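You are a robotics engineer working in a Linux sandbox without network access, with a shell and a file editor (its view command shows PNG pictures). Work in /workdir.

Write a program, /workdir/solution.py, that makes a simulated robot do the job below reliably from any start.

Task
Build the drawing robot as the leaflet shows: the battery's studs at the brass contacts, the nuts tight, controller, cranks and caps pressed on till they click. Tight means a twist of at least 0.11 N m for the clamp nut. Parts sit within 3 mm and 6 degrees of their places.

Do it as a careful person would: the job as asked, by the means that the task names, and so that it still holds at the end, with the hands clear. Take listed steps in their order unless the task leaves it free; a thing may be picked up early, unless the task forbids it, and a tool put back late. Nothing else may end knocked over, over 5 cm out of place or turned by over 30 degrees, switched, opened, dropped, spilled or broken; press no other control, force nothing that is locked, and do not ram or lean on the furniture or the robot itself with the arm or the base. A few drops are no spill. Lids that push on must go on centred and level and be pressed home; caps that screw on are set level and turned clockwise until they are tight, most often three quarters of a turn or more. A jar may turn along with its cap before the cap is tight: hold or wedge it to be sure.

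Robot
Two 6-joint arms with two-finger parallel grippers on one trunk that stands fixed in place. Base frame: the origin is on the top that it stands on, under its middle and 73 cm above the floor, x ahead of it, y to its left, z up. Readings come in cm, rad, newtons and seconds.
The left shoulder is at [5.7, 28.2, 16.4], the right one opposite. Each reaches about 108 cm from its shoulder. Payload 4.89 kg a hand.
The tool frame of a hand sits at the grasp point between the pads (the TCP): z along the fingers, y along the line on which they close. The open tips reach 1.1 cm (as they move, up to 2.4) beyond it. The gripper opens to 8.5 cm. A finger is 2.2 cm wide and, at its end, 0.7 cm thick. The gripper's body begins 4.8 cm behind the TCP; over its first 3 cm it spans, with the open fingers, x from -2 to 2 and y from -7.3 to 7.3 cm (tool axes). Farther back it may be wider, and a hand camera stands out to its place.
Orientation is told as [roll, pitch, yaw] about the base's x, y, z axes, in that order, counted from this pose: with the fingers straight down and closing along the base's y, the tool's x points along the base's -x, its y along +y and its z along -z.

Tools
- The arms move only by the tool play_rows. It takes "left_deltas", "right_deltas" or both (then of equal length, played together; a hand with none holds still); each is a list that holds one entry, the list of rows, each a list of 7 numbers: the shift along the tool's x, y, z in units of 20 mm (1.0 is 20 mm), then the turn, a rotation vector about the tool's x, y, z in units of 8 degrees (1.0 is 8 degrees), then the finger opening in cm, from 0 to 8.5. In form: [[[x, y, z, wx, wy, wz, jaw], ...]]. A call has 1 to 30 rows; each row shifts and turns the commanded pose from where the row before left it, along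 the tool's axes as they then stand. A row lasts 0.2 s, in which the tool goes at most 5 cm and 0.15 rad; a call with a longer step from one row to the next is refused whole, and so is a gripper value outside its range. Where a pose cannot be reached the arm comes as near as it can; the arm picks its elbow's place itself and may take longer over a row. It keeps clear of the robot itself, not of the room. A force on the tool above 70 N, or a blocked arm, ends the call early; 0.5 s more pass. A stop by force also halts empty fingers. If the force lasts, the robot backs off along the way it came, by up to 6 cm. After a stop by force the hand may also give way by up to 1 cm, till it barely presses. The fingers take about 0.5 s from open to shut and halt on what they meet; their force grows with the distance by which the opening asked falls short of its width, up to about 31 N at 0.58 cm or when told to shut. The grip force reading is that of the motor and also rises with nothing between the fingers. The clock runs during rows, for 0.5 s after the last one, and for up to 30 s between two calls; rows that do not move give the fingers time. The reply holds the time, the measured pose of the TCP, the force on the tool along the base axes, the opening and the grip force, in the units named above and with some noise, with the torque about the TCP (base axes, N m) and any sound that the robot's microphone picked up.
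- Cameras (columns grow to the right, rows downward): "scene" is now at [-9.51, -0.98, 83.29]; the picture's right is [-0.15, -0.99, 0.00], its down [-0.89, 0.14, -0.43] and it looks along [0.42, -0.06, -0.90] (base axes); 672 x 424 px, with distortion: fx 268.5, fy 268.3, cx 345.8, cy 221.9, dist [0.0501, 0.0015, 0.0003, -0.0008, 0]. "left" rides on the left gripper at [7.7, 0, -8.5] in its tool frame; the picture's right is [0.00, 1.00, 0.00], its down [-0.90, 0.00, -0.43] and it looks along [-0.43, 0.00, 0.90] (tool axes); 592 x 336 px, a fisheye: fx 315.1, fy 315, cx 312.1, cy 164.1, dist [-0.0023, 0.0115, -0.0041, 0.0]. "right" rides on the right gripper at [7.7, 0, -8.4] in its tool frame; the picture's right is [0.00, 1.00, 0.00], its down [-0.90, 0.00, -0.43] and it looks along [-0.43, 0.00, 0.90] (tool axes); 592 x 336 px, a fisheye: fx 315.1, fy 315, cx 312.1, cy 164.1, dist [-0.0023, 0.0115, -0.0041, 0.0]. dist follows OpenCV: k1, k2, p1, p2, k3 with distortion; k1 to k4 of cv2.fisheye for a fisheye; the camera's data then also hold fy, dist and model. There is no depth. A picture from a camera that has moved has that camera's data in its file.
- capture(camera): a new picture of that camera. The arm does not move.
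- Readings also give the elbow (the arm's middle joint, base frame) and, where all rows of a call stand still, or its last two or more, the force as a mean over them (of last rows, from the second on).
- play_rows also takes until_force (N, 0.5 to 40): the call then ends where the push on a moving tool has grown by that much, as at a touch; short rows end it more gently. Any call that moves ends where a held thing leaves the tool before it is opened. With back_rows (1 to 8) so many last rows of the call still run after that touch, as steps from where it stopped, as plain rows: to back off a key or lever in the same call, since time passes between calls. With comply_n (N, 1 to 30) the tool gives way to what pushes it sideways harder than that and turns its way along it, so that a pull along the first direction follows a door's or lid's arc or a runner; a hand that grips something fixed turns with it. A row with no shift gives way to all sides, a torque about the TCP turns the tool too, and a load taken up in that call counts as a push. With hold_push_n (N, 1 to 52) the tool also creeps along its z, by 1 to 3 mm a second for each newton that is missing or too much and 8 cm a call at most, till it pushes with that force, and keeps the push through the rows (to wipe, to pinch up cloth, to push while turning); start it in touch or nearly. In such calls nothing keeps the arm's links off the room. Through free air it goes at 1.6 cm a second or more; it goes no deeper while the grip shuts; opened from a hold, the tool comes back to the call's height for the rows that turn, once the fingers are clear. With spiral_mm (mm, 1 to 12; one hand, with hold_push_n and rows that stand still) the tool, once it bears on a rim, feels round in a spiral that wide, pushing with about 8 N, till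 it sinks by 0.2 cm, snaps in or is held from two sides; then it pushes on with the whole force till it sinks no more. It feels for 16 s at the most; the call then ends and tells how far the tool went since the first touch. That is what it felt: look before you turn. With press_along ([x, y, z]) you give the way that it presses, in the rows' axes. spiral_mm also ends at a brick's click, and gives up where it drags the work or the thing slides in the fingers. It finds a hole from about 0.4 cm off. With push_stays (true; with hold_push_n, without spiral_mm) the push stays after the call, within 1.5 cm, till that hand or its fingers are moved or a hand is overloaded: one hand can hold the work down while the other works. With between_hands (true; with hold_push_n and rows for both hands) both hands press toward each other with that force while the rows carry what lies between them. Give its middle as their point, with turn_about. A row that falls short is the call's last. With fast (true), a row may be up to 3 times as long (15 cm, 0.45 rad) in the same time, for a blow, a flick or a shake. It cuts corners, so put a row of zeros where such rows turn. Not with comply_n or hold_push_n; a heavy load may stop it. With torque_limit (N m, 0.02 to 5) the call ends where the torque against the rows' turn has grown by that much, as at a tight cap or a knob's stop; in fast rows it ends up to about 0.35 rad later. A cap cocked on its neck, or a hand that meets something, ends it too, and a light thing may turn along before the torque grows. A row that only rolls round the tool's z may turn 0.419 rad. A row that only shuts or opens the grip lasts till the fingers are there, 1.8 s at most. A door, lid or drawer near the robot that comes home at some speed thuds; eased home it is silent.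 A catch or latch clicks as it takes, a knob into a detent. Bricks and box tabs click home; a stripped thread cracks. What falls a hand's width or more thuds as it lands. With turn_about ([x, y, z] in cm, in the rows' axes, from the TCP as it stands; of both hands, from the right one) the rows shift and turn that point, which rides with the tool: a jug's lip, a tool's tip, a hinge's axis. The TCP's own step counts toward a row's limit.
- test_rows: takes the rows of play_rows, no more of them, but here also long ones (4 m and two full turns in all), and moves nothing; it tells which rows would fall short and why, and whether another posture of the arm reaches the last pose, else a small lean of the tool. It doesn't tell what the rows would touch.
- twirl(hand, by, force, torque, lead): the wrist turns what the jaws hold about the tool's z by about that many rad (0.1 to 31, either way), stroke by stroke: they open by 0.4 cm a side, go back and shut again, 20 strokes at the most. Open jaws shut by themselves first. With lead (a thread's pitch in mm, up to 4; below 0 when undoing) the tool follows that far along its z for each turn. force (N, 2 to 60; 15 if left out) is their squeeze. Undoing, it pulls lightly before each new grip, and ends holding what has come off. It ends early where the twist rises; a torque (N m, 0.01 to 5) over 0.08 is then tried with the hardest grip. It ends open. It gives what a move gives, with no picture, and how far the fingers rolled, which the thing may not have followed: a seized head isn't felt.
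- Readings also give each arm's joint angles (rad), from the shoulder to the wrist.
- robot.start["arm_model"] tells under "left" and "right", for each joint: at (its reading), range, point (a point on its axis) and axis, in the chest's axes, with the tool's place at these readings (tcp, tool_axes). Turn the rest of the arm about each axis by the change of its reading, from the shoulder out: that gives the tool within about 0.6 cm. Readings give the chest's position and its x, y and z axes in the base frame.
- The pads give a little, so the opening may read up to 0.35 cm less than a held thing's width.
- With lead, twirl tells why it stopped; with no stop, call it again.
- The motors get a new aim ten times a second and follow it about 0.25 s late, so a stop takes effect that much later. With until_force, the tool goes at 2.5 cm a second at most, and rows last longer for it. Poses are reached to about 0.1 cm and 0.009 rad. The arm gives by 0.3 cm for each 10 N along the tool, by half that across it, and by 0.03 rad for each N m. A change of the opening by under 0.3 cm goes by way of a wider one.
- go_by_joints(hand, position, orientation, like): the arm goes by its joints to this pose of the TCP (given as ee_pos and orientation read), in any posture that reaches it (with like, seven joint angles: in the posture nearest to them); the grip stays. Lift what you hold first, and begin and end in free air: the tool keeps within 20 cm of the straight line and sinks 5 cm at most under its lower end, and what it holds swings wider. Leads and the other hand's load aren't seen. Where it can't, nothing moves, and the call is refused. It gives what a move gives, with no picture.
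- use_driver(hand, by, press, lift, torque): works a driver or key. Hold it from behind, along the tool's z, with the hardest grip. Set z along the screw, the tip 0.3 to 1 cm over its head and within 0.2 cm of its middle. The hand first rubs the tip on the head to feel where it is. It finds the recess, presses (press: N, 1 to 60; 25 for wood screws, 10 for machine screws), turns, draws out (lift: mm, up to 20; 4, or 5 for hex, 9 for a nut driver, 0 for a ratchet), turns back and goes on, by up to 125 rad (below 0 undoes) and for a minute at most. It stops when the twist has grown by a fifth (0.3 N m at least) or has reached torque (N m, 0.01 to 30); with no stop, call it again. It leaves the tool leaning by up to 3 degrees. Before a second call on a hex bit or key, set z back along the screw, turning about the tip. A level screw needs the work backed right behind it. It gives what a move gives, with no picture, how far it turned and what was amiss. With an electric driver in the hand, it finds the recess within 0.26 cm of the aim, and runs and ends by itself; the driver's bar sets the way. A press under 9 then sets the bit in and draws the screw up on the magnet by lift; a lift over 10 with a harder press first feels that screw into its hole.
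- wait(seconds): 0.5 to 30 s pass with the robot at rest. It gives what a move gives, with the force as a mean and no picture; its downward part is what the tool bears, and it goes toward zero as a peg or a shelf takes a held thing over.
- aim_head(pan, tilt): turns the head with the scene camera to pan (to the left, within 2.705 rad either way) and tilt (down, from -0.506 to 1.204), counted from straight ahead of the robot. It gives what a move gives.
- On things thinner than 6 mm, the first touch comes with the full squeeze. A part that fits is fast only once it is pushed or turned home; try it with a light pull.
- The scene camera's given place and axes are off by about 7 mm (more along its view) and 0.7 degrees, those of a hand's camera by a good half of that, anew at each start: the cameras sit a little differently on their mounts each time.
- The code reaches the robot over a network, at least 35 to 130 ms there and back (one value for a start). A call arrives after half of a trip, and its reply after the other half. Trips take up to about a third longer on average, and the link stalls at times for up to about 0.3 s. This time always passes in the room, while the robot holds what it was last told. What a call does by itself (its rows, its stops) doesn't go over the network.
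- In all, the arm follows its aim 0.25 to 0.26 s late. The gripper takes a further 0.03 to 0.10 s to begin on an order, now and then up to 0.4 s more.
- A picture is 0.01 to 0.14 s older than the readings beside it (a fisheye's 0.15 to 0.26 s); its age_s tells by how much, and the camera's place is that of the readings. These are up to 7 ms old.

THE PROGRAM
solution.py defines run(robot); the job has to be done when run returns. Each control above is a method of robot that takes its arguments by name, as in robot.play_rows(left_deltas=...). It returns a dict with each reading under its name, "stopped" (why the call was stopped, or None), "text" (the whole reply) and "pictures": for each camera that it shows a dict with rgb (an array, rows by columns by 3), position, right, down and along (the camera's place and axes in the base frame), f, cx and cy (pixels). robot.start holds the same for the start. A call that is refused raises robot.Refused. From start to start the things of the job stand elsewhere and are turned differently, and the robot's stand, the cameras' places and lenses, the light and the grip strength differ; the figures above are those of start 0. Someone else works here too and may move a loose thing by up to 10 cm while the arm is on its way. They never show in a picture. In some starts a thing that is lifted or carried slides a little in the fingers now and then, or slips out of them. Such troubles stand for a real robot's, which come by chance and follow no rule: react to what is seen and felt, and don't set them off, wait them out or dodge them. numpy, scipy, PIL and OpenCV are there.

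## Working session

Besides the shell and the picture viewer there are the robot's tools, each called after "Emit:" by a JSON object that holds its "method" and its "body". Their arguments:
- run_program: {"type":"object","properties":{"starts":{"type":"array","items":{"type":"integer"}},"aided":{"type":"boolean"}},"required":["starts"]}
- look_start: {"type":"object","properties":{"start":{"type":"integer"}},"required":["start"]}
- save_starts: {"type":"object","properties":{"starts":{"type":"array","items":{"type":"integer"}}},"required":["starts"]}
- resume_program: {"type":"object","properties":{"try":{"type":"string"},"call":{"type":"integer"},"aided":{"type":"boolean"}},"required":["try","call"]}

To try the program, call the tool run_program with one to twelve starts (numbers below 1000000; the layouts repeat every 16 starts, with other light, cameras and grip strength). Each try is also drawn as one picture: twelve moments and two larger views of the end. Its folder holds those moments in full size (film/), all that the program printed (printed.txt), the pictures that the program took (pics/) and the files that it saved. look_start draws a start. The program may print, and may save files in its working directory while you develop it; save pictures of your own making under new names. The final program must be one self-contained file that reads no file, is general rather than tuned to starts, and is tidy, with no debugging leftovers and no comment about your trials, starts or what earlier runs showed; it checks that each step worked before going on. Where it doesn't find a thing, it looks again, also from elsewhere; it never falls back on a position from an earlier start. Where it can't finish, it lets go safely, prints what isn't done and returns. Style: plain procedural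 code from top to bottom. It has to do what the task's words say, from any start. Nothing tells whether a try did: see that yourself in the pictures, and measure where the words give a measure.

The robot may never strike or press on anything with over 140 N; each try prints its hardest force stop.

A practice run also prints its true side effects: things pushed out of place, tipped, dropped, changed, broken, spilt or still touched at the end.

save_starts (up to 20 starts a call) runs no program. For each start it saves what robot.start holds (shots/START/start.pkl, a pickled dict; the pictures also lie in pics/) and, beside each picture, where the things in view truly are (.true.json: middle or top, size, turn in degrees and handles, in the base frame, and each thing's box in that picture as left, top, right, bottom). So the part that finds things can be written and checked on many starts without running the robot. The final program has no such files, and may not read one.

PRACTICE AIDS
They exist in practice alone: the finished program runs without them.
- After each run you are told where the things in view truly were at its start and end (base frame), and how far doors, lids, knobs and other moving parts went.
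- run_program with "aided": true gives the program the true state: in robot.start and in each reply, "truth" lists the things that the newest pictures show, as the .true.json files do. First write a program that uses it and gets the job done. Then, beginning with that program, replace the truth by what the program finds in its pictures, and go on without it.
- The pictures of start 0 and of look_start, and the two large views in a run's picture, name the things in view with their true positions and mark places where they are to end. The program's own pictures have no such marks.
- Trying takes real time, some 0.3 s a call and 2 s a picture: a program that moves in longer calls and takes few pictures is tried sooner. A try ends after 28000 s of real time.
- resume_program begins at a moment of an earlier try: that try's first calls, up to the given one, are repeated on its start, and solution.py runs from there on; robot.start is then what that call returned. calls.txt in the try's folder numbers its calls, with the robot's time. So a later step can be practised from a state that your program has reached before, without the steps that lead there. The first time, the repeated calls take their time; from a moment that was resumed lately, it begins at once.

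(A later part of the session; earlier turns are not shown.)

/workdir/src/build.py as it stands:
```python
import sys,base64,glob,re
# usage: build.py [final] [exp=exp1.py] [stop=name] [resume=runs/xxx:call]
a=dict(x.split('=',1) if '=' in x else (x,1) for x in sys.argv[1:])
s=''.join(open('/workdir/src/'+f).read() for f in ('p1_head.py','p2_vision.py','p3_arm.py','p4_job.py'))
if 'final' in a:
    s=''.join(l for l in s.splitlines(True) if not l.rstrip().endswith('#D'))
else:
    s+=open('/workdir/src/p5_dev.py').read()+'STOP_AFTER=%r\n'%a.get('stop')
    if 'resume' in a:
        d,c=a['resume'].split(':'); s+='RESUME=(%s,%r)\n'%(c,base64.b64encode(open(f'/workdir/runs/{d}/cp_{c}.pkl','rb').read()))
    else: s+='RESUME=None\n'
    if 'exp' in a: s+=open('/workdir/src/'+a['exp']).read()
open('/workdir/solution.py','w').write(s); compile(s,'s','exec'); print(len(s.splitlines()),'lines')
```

```bash
cd /workdir/src; cat p2_vision.py
```

```text
# ---------------------------------------------------------------- pictures

def ramp(x):
    return np.clip(0.5 + x, 0, 1)


def colour_maps(rgb):
    """How well each pixel matches each colour, after balancing the picture on the green mat."""
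    img = cv2.GaussianBlur(rgb, (0, 0), 0.7)
    h, s, v = cv2.split(cv2.cvtColor(img, cv2.COLOR_RGB2HSV))
    on_mat = (h > 82) & (h < 175) & (s > 0.13) & (s < 0.34) & (v > 0.22)
    gain = MAT_RGB / np.median(img[on_mat], axis=0) if on_mat.mean() > 0.005 else np.ones(3)
    h, s, v = cv2.split(cv2.cvtColor(np.minimum(img * gain / gain.min(), 1).astype(np.float32), cv2.COLOR_RGB2HSV))
    v = v * gain.min()
    maps = np.zeros((BRIGHT + 1,) + h.shape, np.float32)
    maps[BRIGHT] = img[..., 1]
    lit = ramp((v - 0.11) / 0.06)
    for c, (hue, spread, least, most) in HUES.items():
        maps[c] = ramp((spread - np.abs((h - hue + 180) % 360 - 180)) / 8) * ramp((s - least) / 0.08) * ramp((most - s) / 0.08) * lit
    maps[BLACK] = ramp((0.36 - v) / 0.16) * np.maximum(1 - lit, ramp((0.45 - s) / 0.2)) * (1 - maps[MAT] * ramp((v - 0.18) / 0.1))
    maps[WHITE] = ramp((0.12 - s) / 0.06) * ramp((v - 0.42) / 0.12)
    return (maps * 255).astype(np.uint8)


def make_view(picture, tool=None, opening=0.0):
    u, _, vt = np.linalg.svd(np.array([picture['right'], picture['down'], picture['along']], float).T)
    rgb = picture['rgb'].astype(np.float32) / 255
    K = np.array([[picture['f'], 0, picture['cx']], [0, picture['fy'], picture['cy']], [0, 0, 1]])
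    return SimpleNamespace(told=pose(u @ vt, picture['position']), K=K, dist=np.array(picture['dist'], float),
                           fisheye=picture['model'] == 'fisheye', maps=colour_maps(rgb),
                           light=cv2.GaussianBlur(rgb ** 2.2, (0, 0), 0.7), tool=tool, opening=opening)


def camera(view):
    return view.told if view.tool is None else view.told @ S.mount


def pixels(view, c):
    """Points in the camera's frame to pixels."""
    d, r = view.dist, np.maximum(np.hypot(c[..., 0], c[..., 1]), 1e-9)
    if view.fisheye:
        t = np.arctan2(r, c[..., 2])
        s = t * np.polyval([*d[::-1], 1], t * t) / r
        x, y = c[..., 0] * s, c[..., 1] * s
    else:
        z = np.maximum(c[..., 2], 1e-3)
        x, y, r2 = c[..., 0] / z, c[..., 1] / z, (r / z) ** 2
        k = np.polyval([d[4], d[1], d[0], 1], r2)
        x, y = x * k + 2 * d[2] * x * y + d[3] * (r2 + 2 * x * x), y * k + d[2] * (r2 + 2 * y * y) + 2 * d[3] * x * y
    return np.stack([view.K[0, 0] * x + view.K[0, 2], view.K[1, 1] * y + view.K[1, 2]], -1)


def sight(view, uv):
    """Pixels of a hand camera to directions in its frame."""
    n = cv2.fisheye.undistortPoints(np.asarray(uv, float).reshape(-1, 1, 2), view.K, view.dist).reshape(-1, 2)
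    d = np.c_[n, np.ones(len(n))]
    return d / norm(d, axis=1, keepdims=True)


def slab(o, d, low, high):
    a, b = (low - o) / d, (high - o) / d
    return np.minimum(a, b), np.maximum(a, b)


def span(o, d, is_round, a, b):
    if is_round:
        square = d[0] ** 2 + d[1] ** 2
        mid = -(o[0] * d[0] + o[1] * d[1]) / square
        rest = mid ** 2 - (o[0] ** 2 + o[1] ** 2 - a * a) / square
        half = np.where(rest > 0, np.sqrt(np.abs(rest)), -1e3)
        return mid - half, mid + half
    (x0, x1), (y0, y1) = slab(o[0], d[0], -a, a), slab(o[1], d[1], -b, b)
    return np.maximum(x0, y0), np.minimum(x1, y1)


def cast(things, rays):
    """Depth, colour and index of the first thing on each ray; things are (solids, pose seen from the eye)."""
    depth, colour, index = np.full(len(rays), 1e3), np.zeros(len(rays), int), np.full(len(rays), -1)
    for i, (solids, M) in enumerate(things):
        eye, d = -M[:3, :3].T @ M[:3, 3], (rays @ M[:3, :3]).T + 1e-9
        for c, is_round, x, y, z0, z1, a, b, hole_a, hole_b in solids:
            o = eye - [x, y, 0]
            (t0, t1), (u0, u1) = span(o, d, is_round, a, b), slab(o[2], d[2], z0, z1)
            t0, t1 = np.maximum(t0, u0), np.minimum(t1, u1)
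            if hole_a:
                h0, h1 = span(o, d, is_round, hole_a, hole_b)
                t0 = np.where((h0 < t0) & (t0 < h1), h1, t0)
            hit = (t0 < t1) & (t0 > 0) & (t0 < depth)
            depth[hit], colour[hit], index[hit] = t0[hit], c, i
    return depth, colour, index


def surroundings(view, but):
    """The fingers and all known things but one, seen from the camera."""
    from_base = inv(camera(view))
    things = [(SHAPES[name], from_base @ M) for name, M in S.world.items() if name != but]
    return things + [(gripper_shape(view.opening), from_base @ view.tool)]


# ---------------------------------------------------------------- measuring a thing by its outline

def edge_points(solids, eye, step):
    """Points on the solids' edges and silhouettes, each with the edge's direction."""
    lines = []
    for c, is_round, x, y, z0, z1, *halves in solids:
        for a, b in (halves[:2], halves[2:]):
            if c == METAL or not a:
                continue
            if is_round:
                t = np.linspace(0, 2 * np.pi, int(2 * np.pi * a / step) + 1)
                rim = a * np.c_[np.cos(t), np.sin(t)]
                e = eye[:2] - [x, y]
                t = np.arctan2(e[1], e[0]) + np.array([-1, 1]) * np.arccos(min(1, a / norm(e)))
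                uprights = a * np.c_[np.cos(t), np.sin(t)]
            else:
                uprights = np.array([(a, b), (-a, b), (-a, -b), (a, -b)])
                rim = np.vstack([np.linspace(p, q, int(norm(q - p) / step) + 2) for p, q in zip(uprights, np.roll(uprights, -1, 0))])
            lines += [np.c_[rim + [x, y], np.full(len(rim), z)] for z in (z0, z1)]
            lines += [np.linspace([*(p + [x, y]), z0], [*(p + [x, y]), z1], int((z1 - z0) / step) + 2) for p in uprights]
    points, steps = np.vstack([(v[1:] + v[:-1]) / 2 for v in lines]), np.vstack([np.diff(v, axis=0) for v in lines])
    keep = norm(steps, axis=1) > 1e-6
    return points[keep], steps[keep] / norm(steps[keep], axis=1, keepdims=True)


def outline(view, name, M):
    """The visible colour borders of a thing: points on it, their normals in the picture and the colours on either side."""
    M = inv(camera(view)) @ M
    X, along = edge_points(SHAPES[name], inv(M)[:3, 3], 0.25 if name == 'base' else 0.12)
    c = apply(M, X)
    uv = pixels(view, c)
    t = pixels(view, apply(M, X + 0.02 * along)) - uv
    n = np.c_[-t[:, 1], t[:, 0]] / (norm(t, axis=1, keepdims=True) + 1e-12)
    ok = (c[:, 2] > 1) & (uv > 4).all(1) & (uv < np.array(view.maps.shape[:0:-1]) - 5).all(1)
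    X, c, uv, n = X[ok], c[ok], uv[ok], n[ok]
    if not len(X):
        return X, n, np.zeros((2, 0), int)
    rays = np.vstack([c / norm(c, axis=1, keepdims=True), sight(view, uv - 0.9 * n), sight(view, uv + 0.9 * n)])
    depth, colour, index = (a.reshape(3, -1) for a in cast([(SHAPES[name], M)] + surroundings(view, name), rays))
    ok = (depth[0] > norm(c, axis=1) - 0.06) & (colour[1] != colour[2]) & (colour[1:] < METAL).all(0) & (index[1:] == 0).any(0)
    return X[ok], n[ok], colour[1:, ok]


def nearest_borders(view, uv, n, sides, reach):
    """For each outline pixel the best matching colour change along its normal, and how good a match it is."""
    s = np.arange(-reach - 3, reach + 3.01, 0.5)
    grid = (uv[:, None] + s[None, :, None] * n[:, None]).astype(np.float32)
    light = cv2.remap(view.light, grid[..., 0], grid[..., 1], cv2.INTER_CUBIC, borderMode=cv2.BORDER_REPLICATE)
    change = norm(light[:, 2:] - light[:, :-2], axis=2)[:, 4:-4] / (2.2 * (light.mean((1, 2))[:, None] + 0.01) ** 0.55)
    col, row = np.clip(np.rint(grid).astype(int), 0, np.array(view.maps.shape[:0:-1]) - 1).transpose(2, 0, 1)
    side = (view.maps[sides[0, :, None], row, col].astype(np.float32) - view.maps[sides[1, :, None], row, col]) / 255
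    flip = sum(side[:, j:len(s) - 10 + j] - side[:, 10 - j:len(s) - j] for j in range(4)) / 4
    match = np.clip(flip / np.where((sides == OTHER).any(0), 0.8, 1.1)[:, None], 0, 1) * np.minimum(change / 0.04, 1)
    s = s[5:-5]
    peak = (change[:, 1:-1] >= change[:, :-2]) & (change[:, 1:-1] > change[:, 2:])
    score = (match * change ** 0.3 * np.exp(-0.5 * (s / reach) ** 2))[:, 1:-1] * peak
    i, j = np.arange(len(uv)), score.argmax(1) + 1
    a, b, c = change[i, j - 1], change[i, j], change[i, j + 1]
    offset = s[j] + 0.25 * np.clip((a - c) / np.minimum(a - 2 * b + c, -1e-9), -1, 1)
    return uv + offset[:, None] * n, match[i, j] * (score.max(1) > 0)


def fit(views, name, guess, doubt, reaches=(9, 5, 3, 2), mount_doubt=(0,) * 6):
    """Moves a guessed pose until the thing's outline lies on the pictures' colour borders.

    doubt is how far the guess may be off along and about the thing's own axes; with mount_doubt the camera's
    seat on the hand is fitted too. Returns the pose and the share of the outline that was found.
    """
    doubt, x, mount = np.r_[doubt, mount_doubt], np.zeros(12), S.mount
    free, share = np.flatnonzero(doubt), 0.0

    def misses(x):
        M, seat = guess @ small_move(x[:6]), mount @ small_move(x[6:])
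        return np.concatenate([((pixels(v, apply(inv(v.told @ seat) @ M, X)) - uv) * n).sum(1) for v, X, n, uv, _ in seen])

    for reach in reaches:
        seen, M = [], guess @ small_move(x[:6])
        for view in views:
            X, n, sides = outline(view, name, M)
            if len(X) >= 12:
                seen.append((view, X, n, *nearest_borders(view, pixels(view, apply(inv(camera(view)) @ M, X)), n, sides, reach)))
        if not seen:
            return guess, 0.0
        weight, miss = np.concatenate([entry[-1] for entry in seen]), misses(x)
        J = np.array([(misses(x + 1e-4 * np.eye(12)[k]) - miss) / 1e-4 for k in free]).T
        step, left = np.zeros(len(free)), miss
        for width in reach * np.array([1, 0.7, 0.5, 0.4, 0.4]):
            w = 0.5 * weight / (1 + (left / width) ** 2) ** 2
            step = -np.linalg.solve(J.T @ (J * w[:, None]) + np.diag(doubt[free] ** -2.0), J.T @ (w * miss) + x[free] / doubt[free] ** 2)
            left = miss + J @ step
        x[free] += step
        S.mount = mount @ small_move(x[6:])
        share = np.mean((weight > 0.25) & (np.abs(left) < 1.3))
    return guess @ small_move(x[:6]), share


# ---------------------------------------------------------------- finding a thing in a picture

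def plane_grid(low, high, cell, z):
    x, y = np.meshgrid(np.arange(low[0], high[0], cell), np.arange(low[1], high[1], cell))
    return np.stack([x, y, np.full_like(x, z)], -1)


def from_above(view, points, colour):
    """A colour map laid out on a grid of points."""
    uv = pixels(view, apply(inv(camera(view)), points)).astype(np.float32)
    return cv2.remap(view.maps[colour], uv[..., 0], uv[..., 1], cv2.INTER_LINEAR).astype(np.float32) / 255


def match_colours(view, draw, centre, radius, yaws, cell, z):
    """Slides a drawing over the picture as seen from above and returns the best score and pose.

    draw(M) gives a grid of points and, for each colour, the weights that a thing at pose M would have on it.
    """
    best = (-1.0, None)
    for yaw in yaws:
        M = flat(*centre, z, yaw)
        grid, weights = draw(M)
        pad = int(radius / cell)
        wide = plane_grid(grid[0, 0] - pad * cell, grid[-1, -1] + (pad + 0.5) * cell, cell, z)
        score = sum(cv2.matchTemplate(from_above(view, wide, c), w.astype(np.float32), cv2.TM_CCORR) for c, w in weights.items())
        row, col = np.unravel_index(score.argmax(), score.shape)
        if score[row, col] > best[0]:
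            best = (score[row, col], shifted(M, [(col - pad) * cell, (row - pad) * cell, 0]))
    return best


def contrast(inside, outside):
    return inside / max(inside.sum(), 1) - outside / max(outside.sum(), 1)


def find_base(view, centre, radius):
    """The base: a square in the middle of the mat, whose dark frames tell which way round it lies."""
    eye = camera(view)[:3, 3]

    def draw_mat(M):
        grid = plane_grid(M[:2, 3] - 20, M[:2, 3] + 20, 0.6, PLATE_TOP)
        out = np.abs(apply(inv(M), grid)[..., :2]).max(2) - 9.5
        return grid, {MAT: contrast((out > 0) & (out < 4), out < 0)}

    def draw_frames(M):
        grid = plane_grid(M[:2, 3] - 13, M[:2, 3] + 13, 0.2, PLATE_TOP)
        shown = cast([(SHAPES['base'], shifted(M, -eye))], grid.reshape(-1, 3) - eye)[1].reshape(grid.shape[:2])
        return grid, {BRIGHT: contrast(shown == WOOD, np.isin(shown, (BLACK, BLUE, ORANGE)))}

    score, M = match_colours(view, draw_mat, centre, radius, np.radians(np.arange(0, 90, 3)), 0.6, PLATE_TOP)
    S.dbg0 = score  #D
    if score < 0.4:
        return None
    yaws = yaw_of(M) + np.radians(np.add.outer([0, 90, 180, 270], [-4, -2, 0, 2, 4]).ravel())
    score, M = match_colours(view, draw_frames, M[:2, 3], 1.6, yaws, 0.2, PLATE_TOP)
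    S.dbg = score  #D
    return M if score > 0.1 else None


def marking_seen(view, name, M):
    """How clearly the thing that tells a part's ends apart shows where this pose puts it."""
    solids, from_part = SHAPES[name], inv(camera(view)) @ M
    _, _, x, y, z0, z1, a, b, _, _ = solids[-1]
    if PARTS[name].marked == 'top':
        uv = pixels(view, apply(from_part, plane_grid((-0.7, y - 0.6), (0.71, min(y + 0.7, -0.2)), 0.07, solids[0][5]).clip(-1.9 if y > -1.5 else -2.1)))
        shade = np.sqrt(np.abs(cv2.remap(view.light, *uv.astype(np.float32).transpose(2, 0, 1), cv2.INTER_LINEAR)))
        return 10 * norm(np.gradient(shade, axis=(0, 1)), axis=0).mean() / (shade.mean() + 0.02)
    mark = np.stack(np.meshgrid(x + np.linspace(-a, a, 7) * 0.7, y + np.linspace(-b, b, 7) * 0.7, np.linspace(z0 + 0.1, z1 - 0.1, 7)), -1).reshape(1, -1, 3)
    _, shown, index = cast([(solids, from_part)] + surroundings(view, name), apply(from_part, mark[0]))
    usual = np.maximum(from_above(view, apply(M, mark), solids[0][0]), from_above(view, apply(M, mark), MAT))[0]
    return np.mean((shown == METAL) * (index == 0) * (0.65 - usual))


def in_full_view(view, name, M):
    c = apply(inv(camera(view)) @ M, edge_points(SHAPES[name], UP + 30, 0.5)[0])
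    uv = pixels(view, c)
    hidden = cast(surroundings(view, name)[-1:], c)[2] >= 0
    return (uv > 2).all() and (uv < np.array(view.maps.shape[:0:-1]) - 3).all() and hidden.mean() < 0.15


def taken(name, M):
    """Whether another known thing of the same colour lies at this spot."""
    colour = SHAPES[name][0][0]
    return any(distance_to([s for s in SHAPES[other] if s[0] == colour], P, M[None, :3, 3]).min() < 0.2
               for other, P in S.world.items() if other != name and any(s[0] == colour for s in SHAPES[other]))


def find_part(view, name, z=MAT_TOP):
    """Every place in the picture where a part of this colour and shape stands upright, best first."""
    solids, part, eye, cell = SHAPES[name], PARTS[name], camera(view)[:3, 3], 0.2
    colour, body = solids[0][0], corners(solids)
    middle = (body.min(0) + body.max(0)) / 2
    centred = pose(p=-middle * [1, 1, 0])

    def draw(M):
        ends = apply(M @ centred, body)
        ends = eye + (ends - eye) * ((eye[2] - z) / np.maximum(eye[2] - ends[:, 2:], 0.3 * (eye[2] - z)))
        grid = plane_grid(ends.min(0) - 0.7, ends.max(0) + 0.7, cell, z)
        things = [(solids, shifted(M @ centred, -eye))] + [(SHAPES['pen stand'], shifted(M, -eye))] * (name == 'pen')
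        _, shown, index = (a.reshape(grid.shape[:2]) for a in cast(things, grid.reshape(-1, 3) - eye))
        rim = cv2.dilate((index >= 0).astype(np.uint8), np.ones((5, 5))) > (index >= 0)
        return grid, {colour: contrast(shown == colour, rim)}

    area = apply(S.world['mat'], plane_grid((-MAT_HALF[0] - 10, -MAT_HALF[1] - 10), (MAT_HALF[0] + 10, MAT_HALF[1] + 3), cell, z - MAT_TOP))
    blobs = from_above(view, area, colour) > 0.5
    count, labels, stats, _ = cv2.connectedComponentsWithStats(cv2.morphologyEx(blobs.astype(np.uint8), cv2.MORPH_OPEN, np.ones((2, 2))))
    found = []
    for k in range(1, count):
        spot = area[labels == k]
        centre = eye + (spot.mean(0) - eye) * (1 - middle[2] / (eye[2] - z))
        expected = (draw(flat(*centre[:2], z))[1][colour] > 0).sum() if norm(centre[:2] - eye[:2]) < 1.3 * (eye[2] - z) else 0
        if not 0.5 * expected < stats[k, cv2.CC_STAT_AREA] < 2.5 * expected:
            continue
        yaws = np.arange(0, 2 * np.pi / part.alike - 0.01, np.radians(7.5)) if part.alike else [yaw_of(S.world['mat'])]
        score, M = match_colours(view, draw, centre[:2], 3, yaws, cell, z)
        if score > 0.45 and in_full_view(view, name, M @ centred) and not taken(name, M):
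            M, share = measure(view, name, M @ centred)
            found.append((score + share, share, M))
    return [(score, M) for score, share, M in sorted(found, key=lambda f: -f[0]) if share > 0.45]


def measure(view, name, guess):
    """The exact pose of a part that stands upright near a guessed one, and the share of its outline that was found."""
    doubt = (1, 1, 0, 0, 0, 0.2 * (PARTS[name].alike > 0))
    fits = [fit([view], name, guess, doubt)]
    if not PARTS[name].marked:
        return fits[0]
    body = corners([s for s in SHAPES[name] if s[0] != METAL])
    middle = pose(p=(body.min(0) + body.max(0)) / 2 * [1, 1, 0])
    fits.append(fit([view], name, fits[0][0] @ middle @ flat(0, 0, 0, np.pi) @ inv(middle), doubt, (5, 3, 2)))
    S.dbg = [(round(f[1], 2), round(float(marking_seen(view, name, f[0])), 2)) for f in fits]  #D
    return max(fits, key=lambda f: f[1] + marking_seen(view, name, f[0]))
```

```bash
cd /workdir/src; cat p3_arm.py
```

```text
# ---------------------------------------------------------------- the arms

JOINTS = [0, 1, 3, 4, 5, 6]  # the readings hold a seventh joint that does not move
FLANGE = np.array([[-1.0, 0, 0], [0, 0, 1], [0, 1, 0]])
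FOLDED = np.array([0.02, -0.68, 2.42, 2.5, 2.7, 0.0])  # the idle arm, with its hand drawn back from the mat
CAMERA = pose(np.array([[0, 1, 0], [-0.9033, 0, -0.429], [-0.429, 0, 0.9033]]).T, (7.7, 0, -8.5))
CARRY = 8.0  # the lowest height at which anything travels over the kit


def mirror(hand):
    """The left arm is the mirror image of the right one."""
    return np.diag([1.0, -1.0 if hand == 'left' else 1.0, 1.0, 1.0])


def arm_at(hand, q):
    """The corners of the arm from its foot to its wrist, and the tool's pose."""
    turret = rz(q[0])
    upper = turret @ ry(q[1])
    fore = upper @ ry(q[2])
    wrist = fore @ ry(-q[3])
    R = wrist @ rx(-q[4]) @ ry(q[5]) @ FLANGE
    side = turret[:, 1]
    points = np.cumsum([S.foot, 13.8 * side, 42.5 * upper[:, 2], -13.1 * side, 39.2 * fore[:, 2], 12.7 * side, 10 * wrist[:, 0]], axis=0)
    return apply(mirror(hand), points), mirror(hand) @ pose(R, points[-1] + 24.2 * R[:, 2]) @ mirror(hand)


def joints_for(M):
    """The working arm's joint angles for a tool pose, elbow up; None where it is out of reach."""
    M = mirror(S.hand) @ M @ mirror(S.hand)
    c = M[:3, 3] - 24.2 * M[:3, 2] - S.foot
    if norm(c[:2]) < 14:
        return None
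    q0 = wrap(np.arctan2(c[1], c[0]) - np.arcsin(13.4 / norm(c[:2])))
    c, R = rz(-q0) @ c, rz(-q0) @ M[:3, :3] @ FLANGE.T
    q4, pitch = np.arccos(np.clip(R[1, 1], -1, 1)), np.arctan2(-R[0, 1], -R[2, 1])
    roll = (ry(pitch) @ rx(-q4)).T @ R
    w = c - 10 * ry(pitch)[:, 0]
    bend = (w[0] ** 2 + w[2] ** 2 - 42.5 ** 2 - 39.2 ** 2) / (2 * 42.5 * 39.2)
    if abs(bend) > 1:
        return None
    q2 = np.arccos(bend)
    q1 = wrap(np.arctan2(w[0], w[2]) - np.arctan2(39.2 * np.sin(q2), 42.5 + 39.2 * bend))
    middle = S.limits[3].mean()
    q = np.array([q0, q1, q2, middle + wrap(q1 + q2 - pitch - middle), q4, np.arctan2(roll[0, 2], roll[0, 0])])
    inside = (q > S.limits[:, 0] + 0.06).all() and (q < S.limits[:, 1] - 0.06).all()
    return q if inside and q2 > 0.25 and 0.4 < q4 < 2.7 else None


def arm_balls(hand, q):
    """Balls (x, y, z, radius) around an arm: 11 for its foot and upper arm first, 13 for its wrist and hand last."""
    (foot, shoulder, elbow, bend, wrist0, wrist1, wrist2), M = arm_at(hand, q)
    side, out, z = (shoulder - foot) / 13.8, (wrist2 - wrist1) / 10, M[:3, 2]
    eye = apply(M, (7.7, 0, -9.5))
    runs = [(foot, shoulder + 2 * side, 6.2, 3), (shoulder, elbow, 5.2, 8), (elbow + 2 * side, bend, 6, 3), (bend, wrist0, 4.2, 9),
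            (wrist0 - side, wrist1, 4.3, 3), (wrist1 - out, wrist2, 4.3, 3), (wrist2 - 2 * z, wrist2 + 15 * z, 4.3, 5),
            (eye, eye, 3, 1), (apply(M, (0, -5, -4)), apply(M, (0, 5, -4)), 2.5, 3), (M[:3, 3], M[:3, 3], 3, 1)]
    return np.vstack([np.c_[np.linspace(a, b, n), np.full(n, r)] for a, b, r, n in runs])


def apart(A, B):
    return (norm(A[:, None, :3] - B[:, :3], axis=2) - A[:, None, 3] - B[:, 3]).min()


def reachable(M):
    """Joint angles for a pose that keeps the arm off the robot and off the leaflet and shelf behind the mat, or None."""
    q = joints_for(M)
    if q is None:
        return None
    balls = arm_balls(S.hand, q)
    _, back, height = apply(inv(S.world['mat']), balls[:, :3]).T
    if (back + balls[:, 3] > np.minimum(16 + 0.5 * height, 38)).any():
        return None
    return q if apart(balls, S.rest_of_robot) > 2.5 and apart(balls[:11], balls[-13:]) > 1 else None


def hand_points(opening):
    """Points on the underside of the fingers, the gripper and its camera."""
    y, tip = opening / 2, finger_reach(opening)
    section = [(1.1, y, tip), (1.1, y + 0.7, tip), (1.1, y + 1.0, tip - 1.5), (1.2, y + 1.4, tip - 3), (1.8, y + 2.6, tip - 4.6),
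               (2, y / 2 + 5.2, -4.8), (2, 2, -4.8), (4, 3, -7.8)]
    return np.array([(i * x, j * y, z) for x, y, z in section for i in (-1, -0.5, 0, 0.5, 1) for j in (-1, 1)]
                    + [(x, y, -6) for x in (5.5, 7.7, 9.9) for y in (-2.4, 0, 2.4)])


def room(points, but=()):
    """The least distance from the points to the known things on the mat."""
    return min(distance_to(SHAPES[name], M, points).min() for name, M in S.world.items() if name not in but)


def moving_points(opening):
    """Points on the hand and on what it holds, in the tool's frame."""
    held = [apply(S.grip, edge_points(SHAPES[S.held], UP + 30, 1.0)[0])] if S.held else []
    return np.vstack([hand_points(opening)] + held)


# ---------------------------------------------------------------- moving

def reading(key, hand=None):
    return S.reply[f'{hand or S.hand}_{key}']


def tool(hand=None):
    return pose(Rotation.from_euler('xyz', reading('orientation', hand)).as_matrix() @ DOWN, reading('ee_pos', hand))


def joints(hand=None):
    return np.array(reading('joint angles', hand))[JOINTS]


def rows_to(poses, hand=None):
    rows, now = [], tool(hand)
    for M in poses:
        step = inv(now) @ M
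        rows.append([float(v) for v in (*step[:3, 3] / 2, *rotvec(step[:3, :3]) / np.radians(8), S.jaw if hand is None else 8.5)])
        now = M
    return rows


def play(poses, hand=None, **options):
    """Moves the tool through the poses. Returns whether the robot stopped on the way."""
    rows = rows_to(poses, hand)
    for first in range(0, len(rows), 30):
        S.reply = S.robot.play_rows(**{f'{hand or S.hand}_deltas': [rows[first:first + 30]]}, **options)
        S.heard += S.reply['text']
        if S.reply['stopped']:
            return True
    return False


def line(A, B, long_way=False, step=4.5):
    """Poses along a straight line, turning about the vertical the short way or the long way round."""
    D = B[:3, :3] @ A[:3, :3].T
    quat = Rotation.from_matrix(D).as_quat()
    twist = wrap(2 * np.arctan2(quat[2], quat[3]))
    swing, shift = rotvec(rz(-twist) @ D), B[:3, 3] - A[:3, 3]
    twist -= np.sign(twist) * 2 * np.pi * long_way
    n = int(max(norm(shift) / step, np.hypot(twist, norm(swing)) / 0.14)) + 1
    return [pose(rz(twist * t) @ Rotation.from_rotvec(swing * t).as_matrix() @ A[:3, :3], A[:3, 3] + shift * t)
            for t in np.arange(1, n + 1) / n]


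def shift(d, **options):
    return play(line(tool(), shifted(tool(), d)), **options)


def set_jaw(opening):
    S.jaw = float(np.clip(opening, 0, 8.5))
    play([tool()])


def raised(M, opening, height=CARRY):
    """The pose straight above M at which the hand and its load are at least this high."""
    return shifted(M, UP * max(0, height - apply(M, moving_points(opening))[:, 2].min()))


def route(goal, opening):
    """Poses that take the hand up, across and down to a goal in free air, as low as is safe; None where there is no way."""
    start, points = tool(), moving_points(opening)
    over_base = shifted(pose(start[:3, :3], S.world['base'][:3, 3]), 22 * UP)
    for height in np.arange(CARRY, CARRY + 13, 1.5):
        A, B = raised(start, opening, height), raised(goal, opening, height)
        up, down = (line(start, A) if A[2, 3] > start[2, 3] + 0.1 else []), (line(B, goal) if B[2, 3] > goal[2, 3] + 0.1 else [])
        for via, long_way in ((None, False), (None, True), (over_base, False), (over_base, True)):
            across = line(A, B, long_way) if via is None else line(A, via) + line(via, B, long_way)
            qs = [joints()] + [reachable(M) for M in up + across + down]
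            if any(q is None for q in qs[2:]) or np.abs(np.diff([q for q in qs if q is not None], axis=0)).max(initial=0) > 0.8:
                continue
            swept = [apply(M, points) for P, Q in zip([A] + across, across) for M in line(P, Q, step=1.0)]
            if room(np.vstack(swept), [S.held]) > 0.7:
                return up + across + down
    return None


def travel(goal, opening=None):
    """Goes to a pose in free air and lets the arm come to rest. Returns whether it got there."""
    S.jaw = S.jaw if opening is None else float(min(opening, 8.5))
    poses = route(goal, reading('opening') if opening is None else S.jaw)
    if poses is None:
        return False
    play(poses + [goal])
    off = inv(goal) @ tool()
    return norm(off[:3, 3]) < 0.8 and norm(rotvec(off[:3, :3])) < 0.05


def settle(goal, point, within):
    """Corrects the tool's pose until a point that rides with it is where the goal puts it."""
    for _ in range(7):
        off, turn = apply(goal, point) - apply(tool(), point), norm(rotvec(goal[:3, :3] @ tool()[:3, :3].T))
        if norm(off[:2]) < within and abs(off[2]) < 0.15 and turn < 0.009:
            break
        play(line(tool(), goal if turn > 0.007 else shifted(tool(), off)))
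    note('settle', _, off, turn)  #D


def lower(depth, force):
    """Goes straight down until the tool is pushed back with this force. Returns whether it was."""
    return play(line(tool(), shifted(tool(), -depth * UP), step=0.5), until_force=force)


def look():
    view = make_view(S.robot.capture(camera=S.hand)['pictures'][S.hand], tool(), max(0, reading('opening')))
    logview(view)  #D
    return view


def look_at(point, distance, slants=(90, 75, 60), bearings=range(0, 360, 30)):
    """Takes a picture of a point from the nearest side that the arm can reach; None where it reaches none."""
    options = []
    for slant in np.radians(slants):
        for bearing in np.radians(bearings):
            R = rz(bearing) @ ry(slant - np.pi / 2) @ DOWN @ rz(np.pi / 2)
            goal = pose(R, point - distance * R[:, 2]) @ inv(CAMERA)
            q = reachable(goal)
            if q is not None and raised(goal, 8.5)[2, 3] == goal[2, 3]:
                options.append((np.abs(q - joints()).max() - 4 * slant, goal))
    for _, goal in sorted(options, key=lambda o: o[0])[:4]:
        if travel(goal, 8.5):
            return look()
    return None
```

```bash
cd /workdir/src; cat p4_job.py p5_dev.py exp1.py
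```

```text
# ---------------------------------------------------------------- getting to know the kit

def set_base(M):
    S.world['base'], S.world['mat'] = M, shifted(M, (MAT_TOP - PLATE_TOP) * UP)


def locate_kit():
    """Finds the base in the head camera's picture, and looks about if it is not in it."""
    pan, tilt = S.reply['head pan, tilt']
    picture = S.reply['pictures']['scene']
    for d_pan, d_tilt in ((0, 0), (0, -0.12), (-0.2, 0), (0.2, 0)):
        if d_pan or d_tilt:
            S.robot.aim_head(pan=pan + d_pan, tilt=tilt + d_tilt)
            picture = S.robot.capture(camera='scene')['pictures']['scene']
        M = find_base(make_view(picture), (45, 0), 45)
        if M is not None:
            return set_base(M)
    raise RuntimeError('the base plate is not in sight')


def choose_arm():
    """The arm in front of the leaflet works; the other one folds its hand out of the way."""
    model = S.reply['arm_model']['right']
    S.foot, S.limits = np.add(model['point'][0], S.reply['chest position']), np.array(model['range'])[JOINTS]
    S.hand, idle = sorted(('left', 'right'), key=lambda hand: apply(inv(S.world['base']) @ mirror(hand), S.foot)[1])
    start = joints(idle)
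    ends = [arm_at(idle, start + (FOLDED - start) * t)[1] for t in np.linspace(0, 1, 11)]
    play([M for A, B in zip(ends, ends[1:]) for M in line(A, B)], idle)
    head_post = np.c_[np.linspace((0, 0, 0), (-8, 0, 80), 17), np.full(17, 3.5)]
    S.rest_of_robot = np.vstack([arm_balls(idle, joints(idle)), head_post])


def calibrate():
    """Looks at the base from all round to learn its exact pose and how the camera sits on the hand."""
    views, centre = [], S.world['base'][:3, 3]
    outward = np.degrees(np.arctan2(*(centre - apply(mirror(S.hand), S.foot))[1::-1]))
    sweep = np.array([-135, -70, 0, 70, 135]) * (1 if S.hand == 'left' else -1) * (1 if joints()[5] > 0 else -1)
    for bearing in outward + sweep:
        view = look_at(centre, 21, (70,), (bearing,)) or look_at(centre, 23, (70,), (bearing - 25, bearing + 25))
        if view is None:
            continue
        guess = S.world['base'] if views else find_base(view, centre[:2], 4)
        if guess is None:
            continue
        views.append(view)
        for _ in range(2):
            guess, share = fit(views, 'base', guess, (1, 1, 0, 0, 0, 0.05), (14, 8, 5, 3, 2), (0.4,) * 3 + (0.01,) * 3)
            set_base(guess)
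        note('calib', share, guess[:2, 3], yaw_of(guess), S.mount[:3, 3], rotvec(S.mount[:3, :3]))  #D
    if len(views) < 3 or share < 0.6:
        raise RuntimeError('the base plate could not be measured')


def spot_parts(views, names):
    """Enters the best match for each of these parts into the world, the large parts first."""
    for name in sorted(names, key=lambda name: -np.ptp(corners(SHAPES[name]), axis=0).max()):
        found = [f for view in views for f in find_part(view, name) if f[0] > 1.2]
        if found:
            enter(name, max(found, key=lambda f: f[0])[1])
            note('spot', name, [round(float(f[0]), 2) for f in found], in_kit(S.world[name]))  #D


def enter(name, M):
    S.world[name] = M
    if name == 'pen':
        S.world['pen stand'] = M


def survey(names, first=()):
    """Looks over the mat, spot by spot, until these parts are found."""
    near_side = np.sign(apply(inv(S.world['mat']), tool()[:3, 3])[0])
    spots = [(24, -1), (-24, -1), (-28, 7), (-28, -8), (-14, 0), (14, 0), (28, -8), (28, 7), (0, -10)]
    for point in list(first) + [apply(S.world['mat'], (x * near_side, y, 0)) for x, y in spots]:
        missing = [name for name in names if name not in S.world]
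        if not missing:
            return
        view = look_at(point, 33) or look_at(point, 26)
        if view is not None:
            spot_parts([view], missing)


# ---------------------------------------------------------------- picking up

def lifted(M, name, G):
    """The tool's pose above M at which a part that was gripped at pose G clears the kit."""
    return shifted(M, UP * max(0, CARRY - G[2, 3]))


def grasps(name, P):
    """Ways to grip a part at pose P, best first: (cost, tool pose, whether the part must be set down and gripped anew)."""
    part, options = PARTS[name], []
    opening = min(part.width + 1.6, 8.5)
    leans = [(0, 0)] + [(s * a, 0) for a in (7, 12, 18, 25, 33) for s in (-1, 1)] + [(0, s * a) for a in (6, 9, 13, 20) for s in (-1, 1)]
    for yaw in yaw_of(P) + (part.across if part.alike else np.radians(np.arange(0, 360, 15))):
        for pitch, roll in np.radians(leans):
            R = rz(yaw) @ DOWN @ ry(pitch) @ rx(roll)
            low = UP * (1.1 * abs(np.sin(pitch)) + (opening / 2 + 0.7) * abs(np.sin(roll)) * 0.8)
            M = pose(R, apply(P, part.grip) + low - R[:, 2] * finger_reach(part.width))
            low_q, high_q = reachable(M), reachable(lifted(M, name, P))
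            if low_q is None or high_q is None:
                continue
            space = room(apply(M, hand_points(opening)), [name, 'mat'])
            if space < 0.15 or apply(M, hand_points(opening))[20:, 2].min() < MAT_TOP + 0.3:
                continue
            again = bool(roll) or (pitch and 'nut' in name) or not placings(name, inv(M) @ P)
            cost = 8 * abs(pitch) + 8 * abs(roll) + 5 * bool(again) + 0.2 * np.abs(high_q - joints()).max() + 2 * max(0, 1.5 - space)
            options.append((cost + 3 * max(0, 0.45 - high_q[2]), M, again))
    return sorted(options, key=lambda o: o[0])


def can_go(poses):
    """Asks the robot whether it could follow these poses."""
    reply = S.robot.test_rows(**{f'{S.hand}_deltas': [rows_to(poses)]})
    note('test', {k: v for k, v in reply.items() if k not in ('pictures', 'truth')})  #D
    return True


def pick(name):
    """Takes a part from where it lies. Returns whether it must be set down and gripped anew before it is fitted."""
    part, fresh = PARTS[name], False
    opening = min(part.width + 1.6, 8.5)
    for _ in range(6):
        if name not in S.world:
            raise RuntimeError(f'the {name} was not found')
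        known = S.world[name]
        options = grasps(name, known)
        if not options:
            raise RuntimeError(f'the {name} lies where the hand cannot grip it')
        for cost, M, again in options[:5]:
            if travel(lifted(M, name, known), min(opening + 1, 8.5)):
                break
        else:
            raise RuntimeError(f'no way to the {name}')
        note('grasp', name, cost, again, 'lean', np.degrees(np.arccos(-M[2, 2])), 'cam dir', np.degrees(yaw_of(inv(S.world['base']) @ M)), joints())  #D
        view = look()
        P, share = measure(view, name, known)
        note('measured', share, in_kit(P), getattr(S, 'dbg', None) if part.marked else '')  #D
        if share < 0.5 or gap(P, known) > 0.6 or abs(wrap(yaw_of(P) - yaw_of(known))) > 0.1:
            del S.world[name]
            spot_parts([view], [name])
            survey([name], [known[:3, 3]])
            continue
        enter(name, P)
        M = P @ inv(known) @ M
        S.jaw = opening
        can_go([M])
        play(line(tool(), shifted(M, UP * (tool()[2, 3] - M[2, 3]))))
        if lower(tool()[2, 3] - M[2, 3] - 0.1, 5):
            note('blocked', tool()[2, 3] - M[2, 3], S.reply['stopped'])  #D
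            continue
        settle(M, (0, 0, 2), 0.1)
        set_jaw(0)
        note('closed', reading('opening'), reading('grip_force'), reading('contact_force'))  #D
        if -0.45 < reading('opening') - part.width < 0.25:
            S.held, S.grip = name, squared(name, inv(tool()) @ P)
            measure_grip(look())  #D
            return again
        set_jaw(opening)
    raise RuntimeError(f'the {name} could not be gripped')


def squared(name, G):
    """A part's pose in the tool's frame after the pads have centred it and turned it to lie flat on them."""
    part = PARTS[name]
    point, R = apply(G, part.grip), G[:3, :3]
    if part.alike:
        k = np.abs(R[1, :2]).argmax()
        R = R @ rz(np.arctan(R[1, 1] / R[1, 0]) if k == 0 else -np.arctan(R[1, 0] / R[1, 1]))
    return pose(R, point * [1, 0, 1] - R @ part.grip)


def measure_grip(view):
    """Measures how the part sits between the fingers. Returns how far that is from where it sat before."""
    name = S.held
    S.world.pop(name, None)
    P = view.tool @ S.grip
    M, share = fit([view], name, P, (0.3, 0.3, 0.01, 0.002, 0.002, 0.02 * (PARTS[name].alike > 0)))
    F, share2 = fit([view], name, P, (0.3, 0.3, 0.3, 0.05, 0.05, 0.02 * (PARTS[name].alike > 0)))  #D
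    d, f = inv(P) @ M, inv(P) @ F  #D
    note('grip', name, '%.2f' % share, S.grip[:3, :3] @ d[:3, 3], rotvec(d[:3, :3]), 'free %.2f' % share2, S.grip[:3, :3] @ f[:3, 3], S.grip[:3, :3] @ rotvec(f[:3, :3]))  #D
    if share > 0.4:
        S.grip = inv(view.tool) @ M
    return share


# ---------------------------------------------------------------- where each part belongs

def pin(colour):
    return apply(S.world[f'{colour} crank'], (CRANK, 0, 1.0))


def place_of(name):
    """The pose in which a part is fitted, and how high above it the part can first touch something."""
    base, colour = S.world['base'], name.split()[0]
    side = 1 if colour in ('orange', 'second') else -1
    if name in ('tile', 'battery', 'controller', 'bar'):
        x, y, z, lead = {'tile': (0, -5.59, 0, 0.45), 'battery': (6.6, -5.19, 0, 1.45),
                         'controller': (-6.6, -5.19, 0, 0.6), 'bar': (0, 7.25, 3.6, 1.75)}[name]
        return base @ flat(x, y, z), lead
    if 'servo' in name:
        return base @ flat(3 * side, 6.01, 0), 1.2
    if 'nut' in name:
        return base @ flat(6.1 * side, 7.25, 4.6), 0.75
    if 'crank' in name:
        return S.world[f'{colour} servo'] @ flat(0, -1, 4.0, np.radians(-90 + 65 * side)), 0.85
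    if name == 'spacer':
        return flat(*pin('orange')), 2.9
    if name == 'carriage':
        a, b = pin('blue'), pin('orange')
        half = (b - a)[:2] / 2
        middle = a[:2] + half + np.array([half[1], -half[0]]) * np.sqrt(LINK ** 2 / (half @ half) - 1)
        return flat(*middle, S.world['tile'][2, 3] + 1.2), 0.1
    if 'link' in name:
        eye = pin(colour) + UP * (colour == 'orange')
        way = (S.world['carriage'][:3, 3] - eye)[:2]
        return flat(*(eye[:2] + way * (1 - LINK / norm(way)) / 2), eye[2], np.arctan2(way[1], way[0])), 2.1
    if name == 'pen':
        return flat(*S.world['carriage'][:3, 3]), 5.9
    return flat(*(pin(colour) + UP * (2 if colour == 'orange' else 1))), 0.9


def placings(name, G):
    """Tool poses that put a part, gripped at pose G, in its place, best first."""
    part, (goal, lead), options = PARTS[name], place_of(name), []
    turns = np.arange(part.alike) * 2 * np.pi / max(part.alike, 1) if part.alike else np.radians(np.arange(0, 360, 15))
    for turn in turns:
        M = goal @ flat(0, 0, 0, turn) @ inv(G)
        q = reachable(M)
        if q is None or reachable(shifted(M, UP * (lead + 7))) is None or abs(q[5]) > 2.85:
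            continue
        space = room(apply(M, hand_points(part.width + 0.6)), [name])
        if space > 0.03:
            cost = 2 * abs(wrap(turn)) if part.alike else 0.3 * np.abs(q - joints()).max()
            options.append((cost + 3 * max(0, 1 - space), turn))
    return [turn for _, turn in sorted(options)]


# ---------------------------------------------------------------- fitting

def held_pose():
    return tool() @ S.grip


def let_go():
    S.world[S.held], name = held_pose(), S.held
    S.held = None
    set_jaw(PARTS[name].width + 0.6)
    play(line(tool(), raised(shifted(tool(), 3 * UP), S.jaw)))
    return name


def bring_over(name):
    """Carries the held part over its place and lines it up just above the first touch."""
    turns = placings(name, S.grip)
    if not turns:
        raise RuntimeError(f'the {name} cannot be brought to its place')
    goal, lead = place_of(name)
    M = goal @ flat(0, 0, 0, turns[0]) @ inv(S.grip)
    if not travel(raised(shifted(M, UP * (lead + 1.2)), PARTS[name].width)):
        raise RuntimeError(f'no way to the place of the {name}')
    view = look()
    measure_grip(view)
    S.world[name] = held_pose()
    B, share = fit([view], 'base', S.world['base'], (0.1, 0.1, 0, 0, 0, 0.005), (4, 3, 2))
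    note('base', '%.2f' % share, in_kit(B))  #D
    del S.world[name]
    goal, lead = place_of(name)
    M = shifted(goal @ flat(0, 0, 0, turns[0]) @ inv(S.grip), UP * (lead + 0.3))
    play(line(tool(), shifted(M, UP * (tool()[2, 3] - M[2, 3]))))
    lower(tool()[2, 3] - M[2, 3], 4)
    settle(M, S.grip[:3, 3], 0.045)
    return goal, lead


def mount_part(name):
    again = pick(name)
    if again:
        note('AGAIN')  #D
    goal, lead = bring_over(name)
    checkpoint(name + ' over')  #D
    experiment(name, goal, lead)  #D
    let_go()
    S.jaw = 5
    play([tool()] * 2)
    view = look()
    guess = pose(flat(0, 0, 0, yaw_of(S.world[name]))[:3, :3], S.world[name][:3, 3])
    M, share = fit([view], name, guess, (0.3, 0.3, 0, 0, 0, 0.05 * (PARTS[name].alike > 0)))
    S.world[name] = M
    note('placed', name, '%.2f' % share, in_kit(M), 'goal', in_kit(goal))  #D


def run(robot):
    S.robot, S.reply, S.mount, S.world, S.done = robot, robot.start, np.eye(4), {}, []
    S.hand, S.held, S.jaw, S.heard = None, None, 8.5, ''
    resumed = dev_begin()  #D
    try:
        if not resumed:  #D
            locate_kit()
            choose_arm()
            calibrate()
            survey(PARTS)
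        for name in PARTS:
            if name in S.done: continue  #D
            checkpoint(name)  #D
            mount_part(name)
            S.done.append(name)
            if name == STOP_AFTER: break  #D
    except (RuntimeError, robot.Refused) as trouble:
        print('Stopped:', trouble)


# ---- DEV
import pickle, base64
np.set_printoptions(precision=3, suppress=True, linewidth=200)
D = SimpleNamespace(calls=0, views=[], truth=None, log=open('log.txt', 'w'))
def note(*a):
    a = [round(float(x), 3) if isinstance(x, (float, np.floating)) else x for x in a]
    print('%d %.0fs' % (D.calls, S.reply['time_s']), *a, file=D.log, flush=True)
def in_kit(M):
    K = inv(S.world['base']) @ M
    return np.r_[K[:3, 3], np.degrees(yaw_of(K))].round(2)
def state():
    return {k: v for k, v in vars(S).items() if k not in ('robot', 'reply', 'heard')}
def logview(view):
    D.views.append(dict(call=D.calls, tool=view.tool, opening=view.opening, state=pickle.dumps(state()), truth=D.truth, time=S.reply['time_s']))
    pickle.dump(D.views, open('views.pkl', 'wb'))
def checkpoint(tag):
    note('== CHECKPOINT', tag)
    pickle.dump(state(), open('cp_%d.pkl' % D.calls, 'wb'))
PLAIN = ('time_s', 'left', 'right', 'chest', 'head')
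class Counting:
    def __init__(self, robot): self.r = robot; self.Refused = robot.Refused; self.start = robot.start
    def __getattr__(self, k):
        f = getattr(self.r, k)
        def call(**kw):
            r = f(**kw); D.calls += 1
            if r.get('truth'): D.truth = r['truth']
            extra = [l for l in r['text'].split('\n') if l and not l.startswith(PLAIN) and 'changed by as much' not in l]
            if extra and k not in ('capture', 'test_rows'): note('   TEXT', k, ' | '.join(extra)[:400])
            return r
        return call
def dev_begin():
    S.robot = Counting(S.robot)
    if RESUME is None: return False
    D.calls = RESUME[0]
    vars(S).update(pickle.loads(base64.b64decode(RESUME[1])))
    return True
def status(tag, goal):
    d = inv(goal) @ held_pose()
    note('  ', tag, 'off', d[:3, 3].round(2), 'F', reading('contact_force'), 'T', reading('wrist_torque'), 'jaw', reading('opening'))
def experiment(name, goal, lead):
    status('over', goal)
    lower(lead + 0.8, 4); status('touch', goal)
    limit = 30 if name == 'controller' or 'crank' in name or 'cap' in name else 8
    if 'nut' in name:
        shift(-0.12 * UP); status('lean', goal)
        for k in range(4):
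            S.reply = S.robot.twirl(hand=S.hand, by=9.0, force=15, torque=0.16, lead=1.0); status('twirl', goal)
            if S.reply['stopped'] or 'rose' in S.reply['text'] or 'tight' in S.reply['text']: break
        return
    for k in range(14):
        shift(-0.15 * UP); status('push', goal)
        if reading('contact_force')[2] > limit: break
    measure_grip(look())
    shift(UP * 0.03 * max(0, reading('contact_force')[2])); status('eased', goal)
```

```bash
cd /workdir/src && python3 build.py exp=exp1.py
```

```text
1103 lines
```

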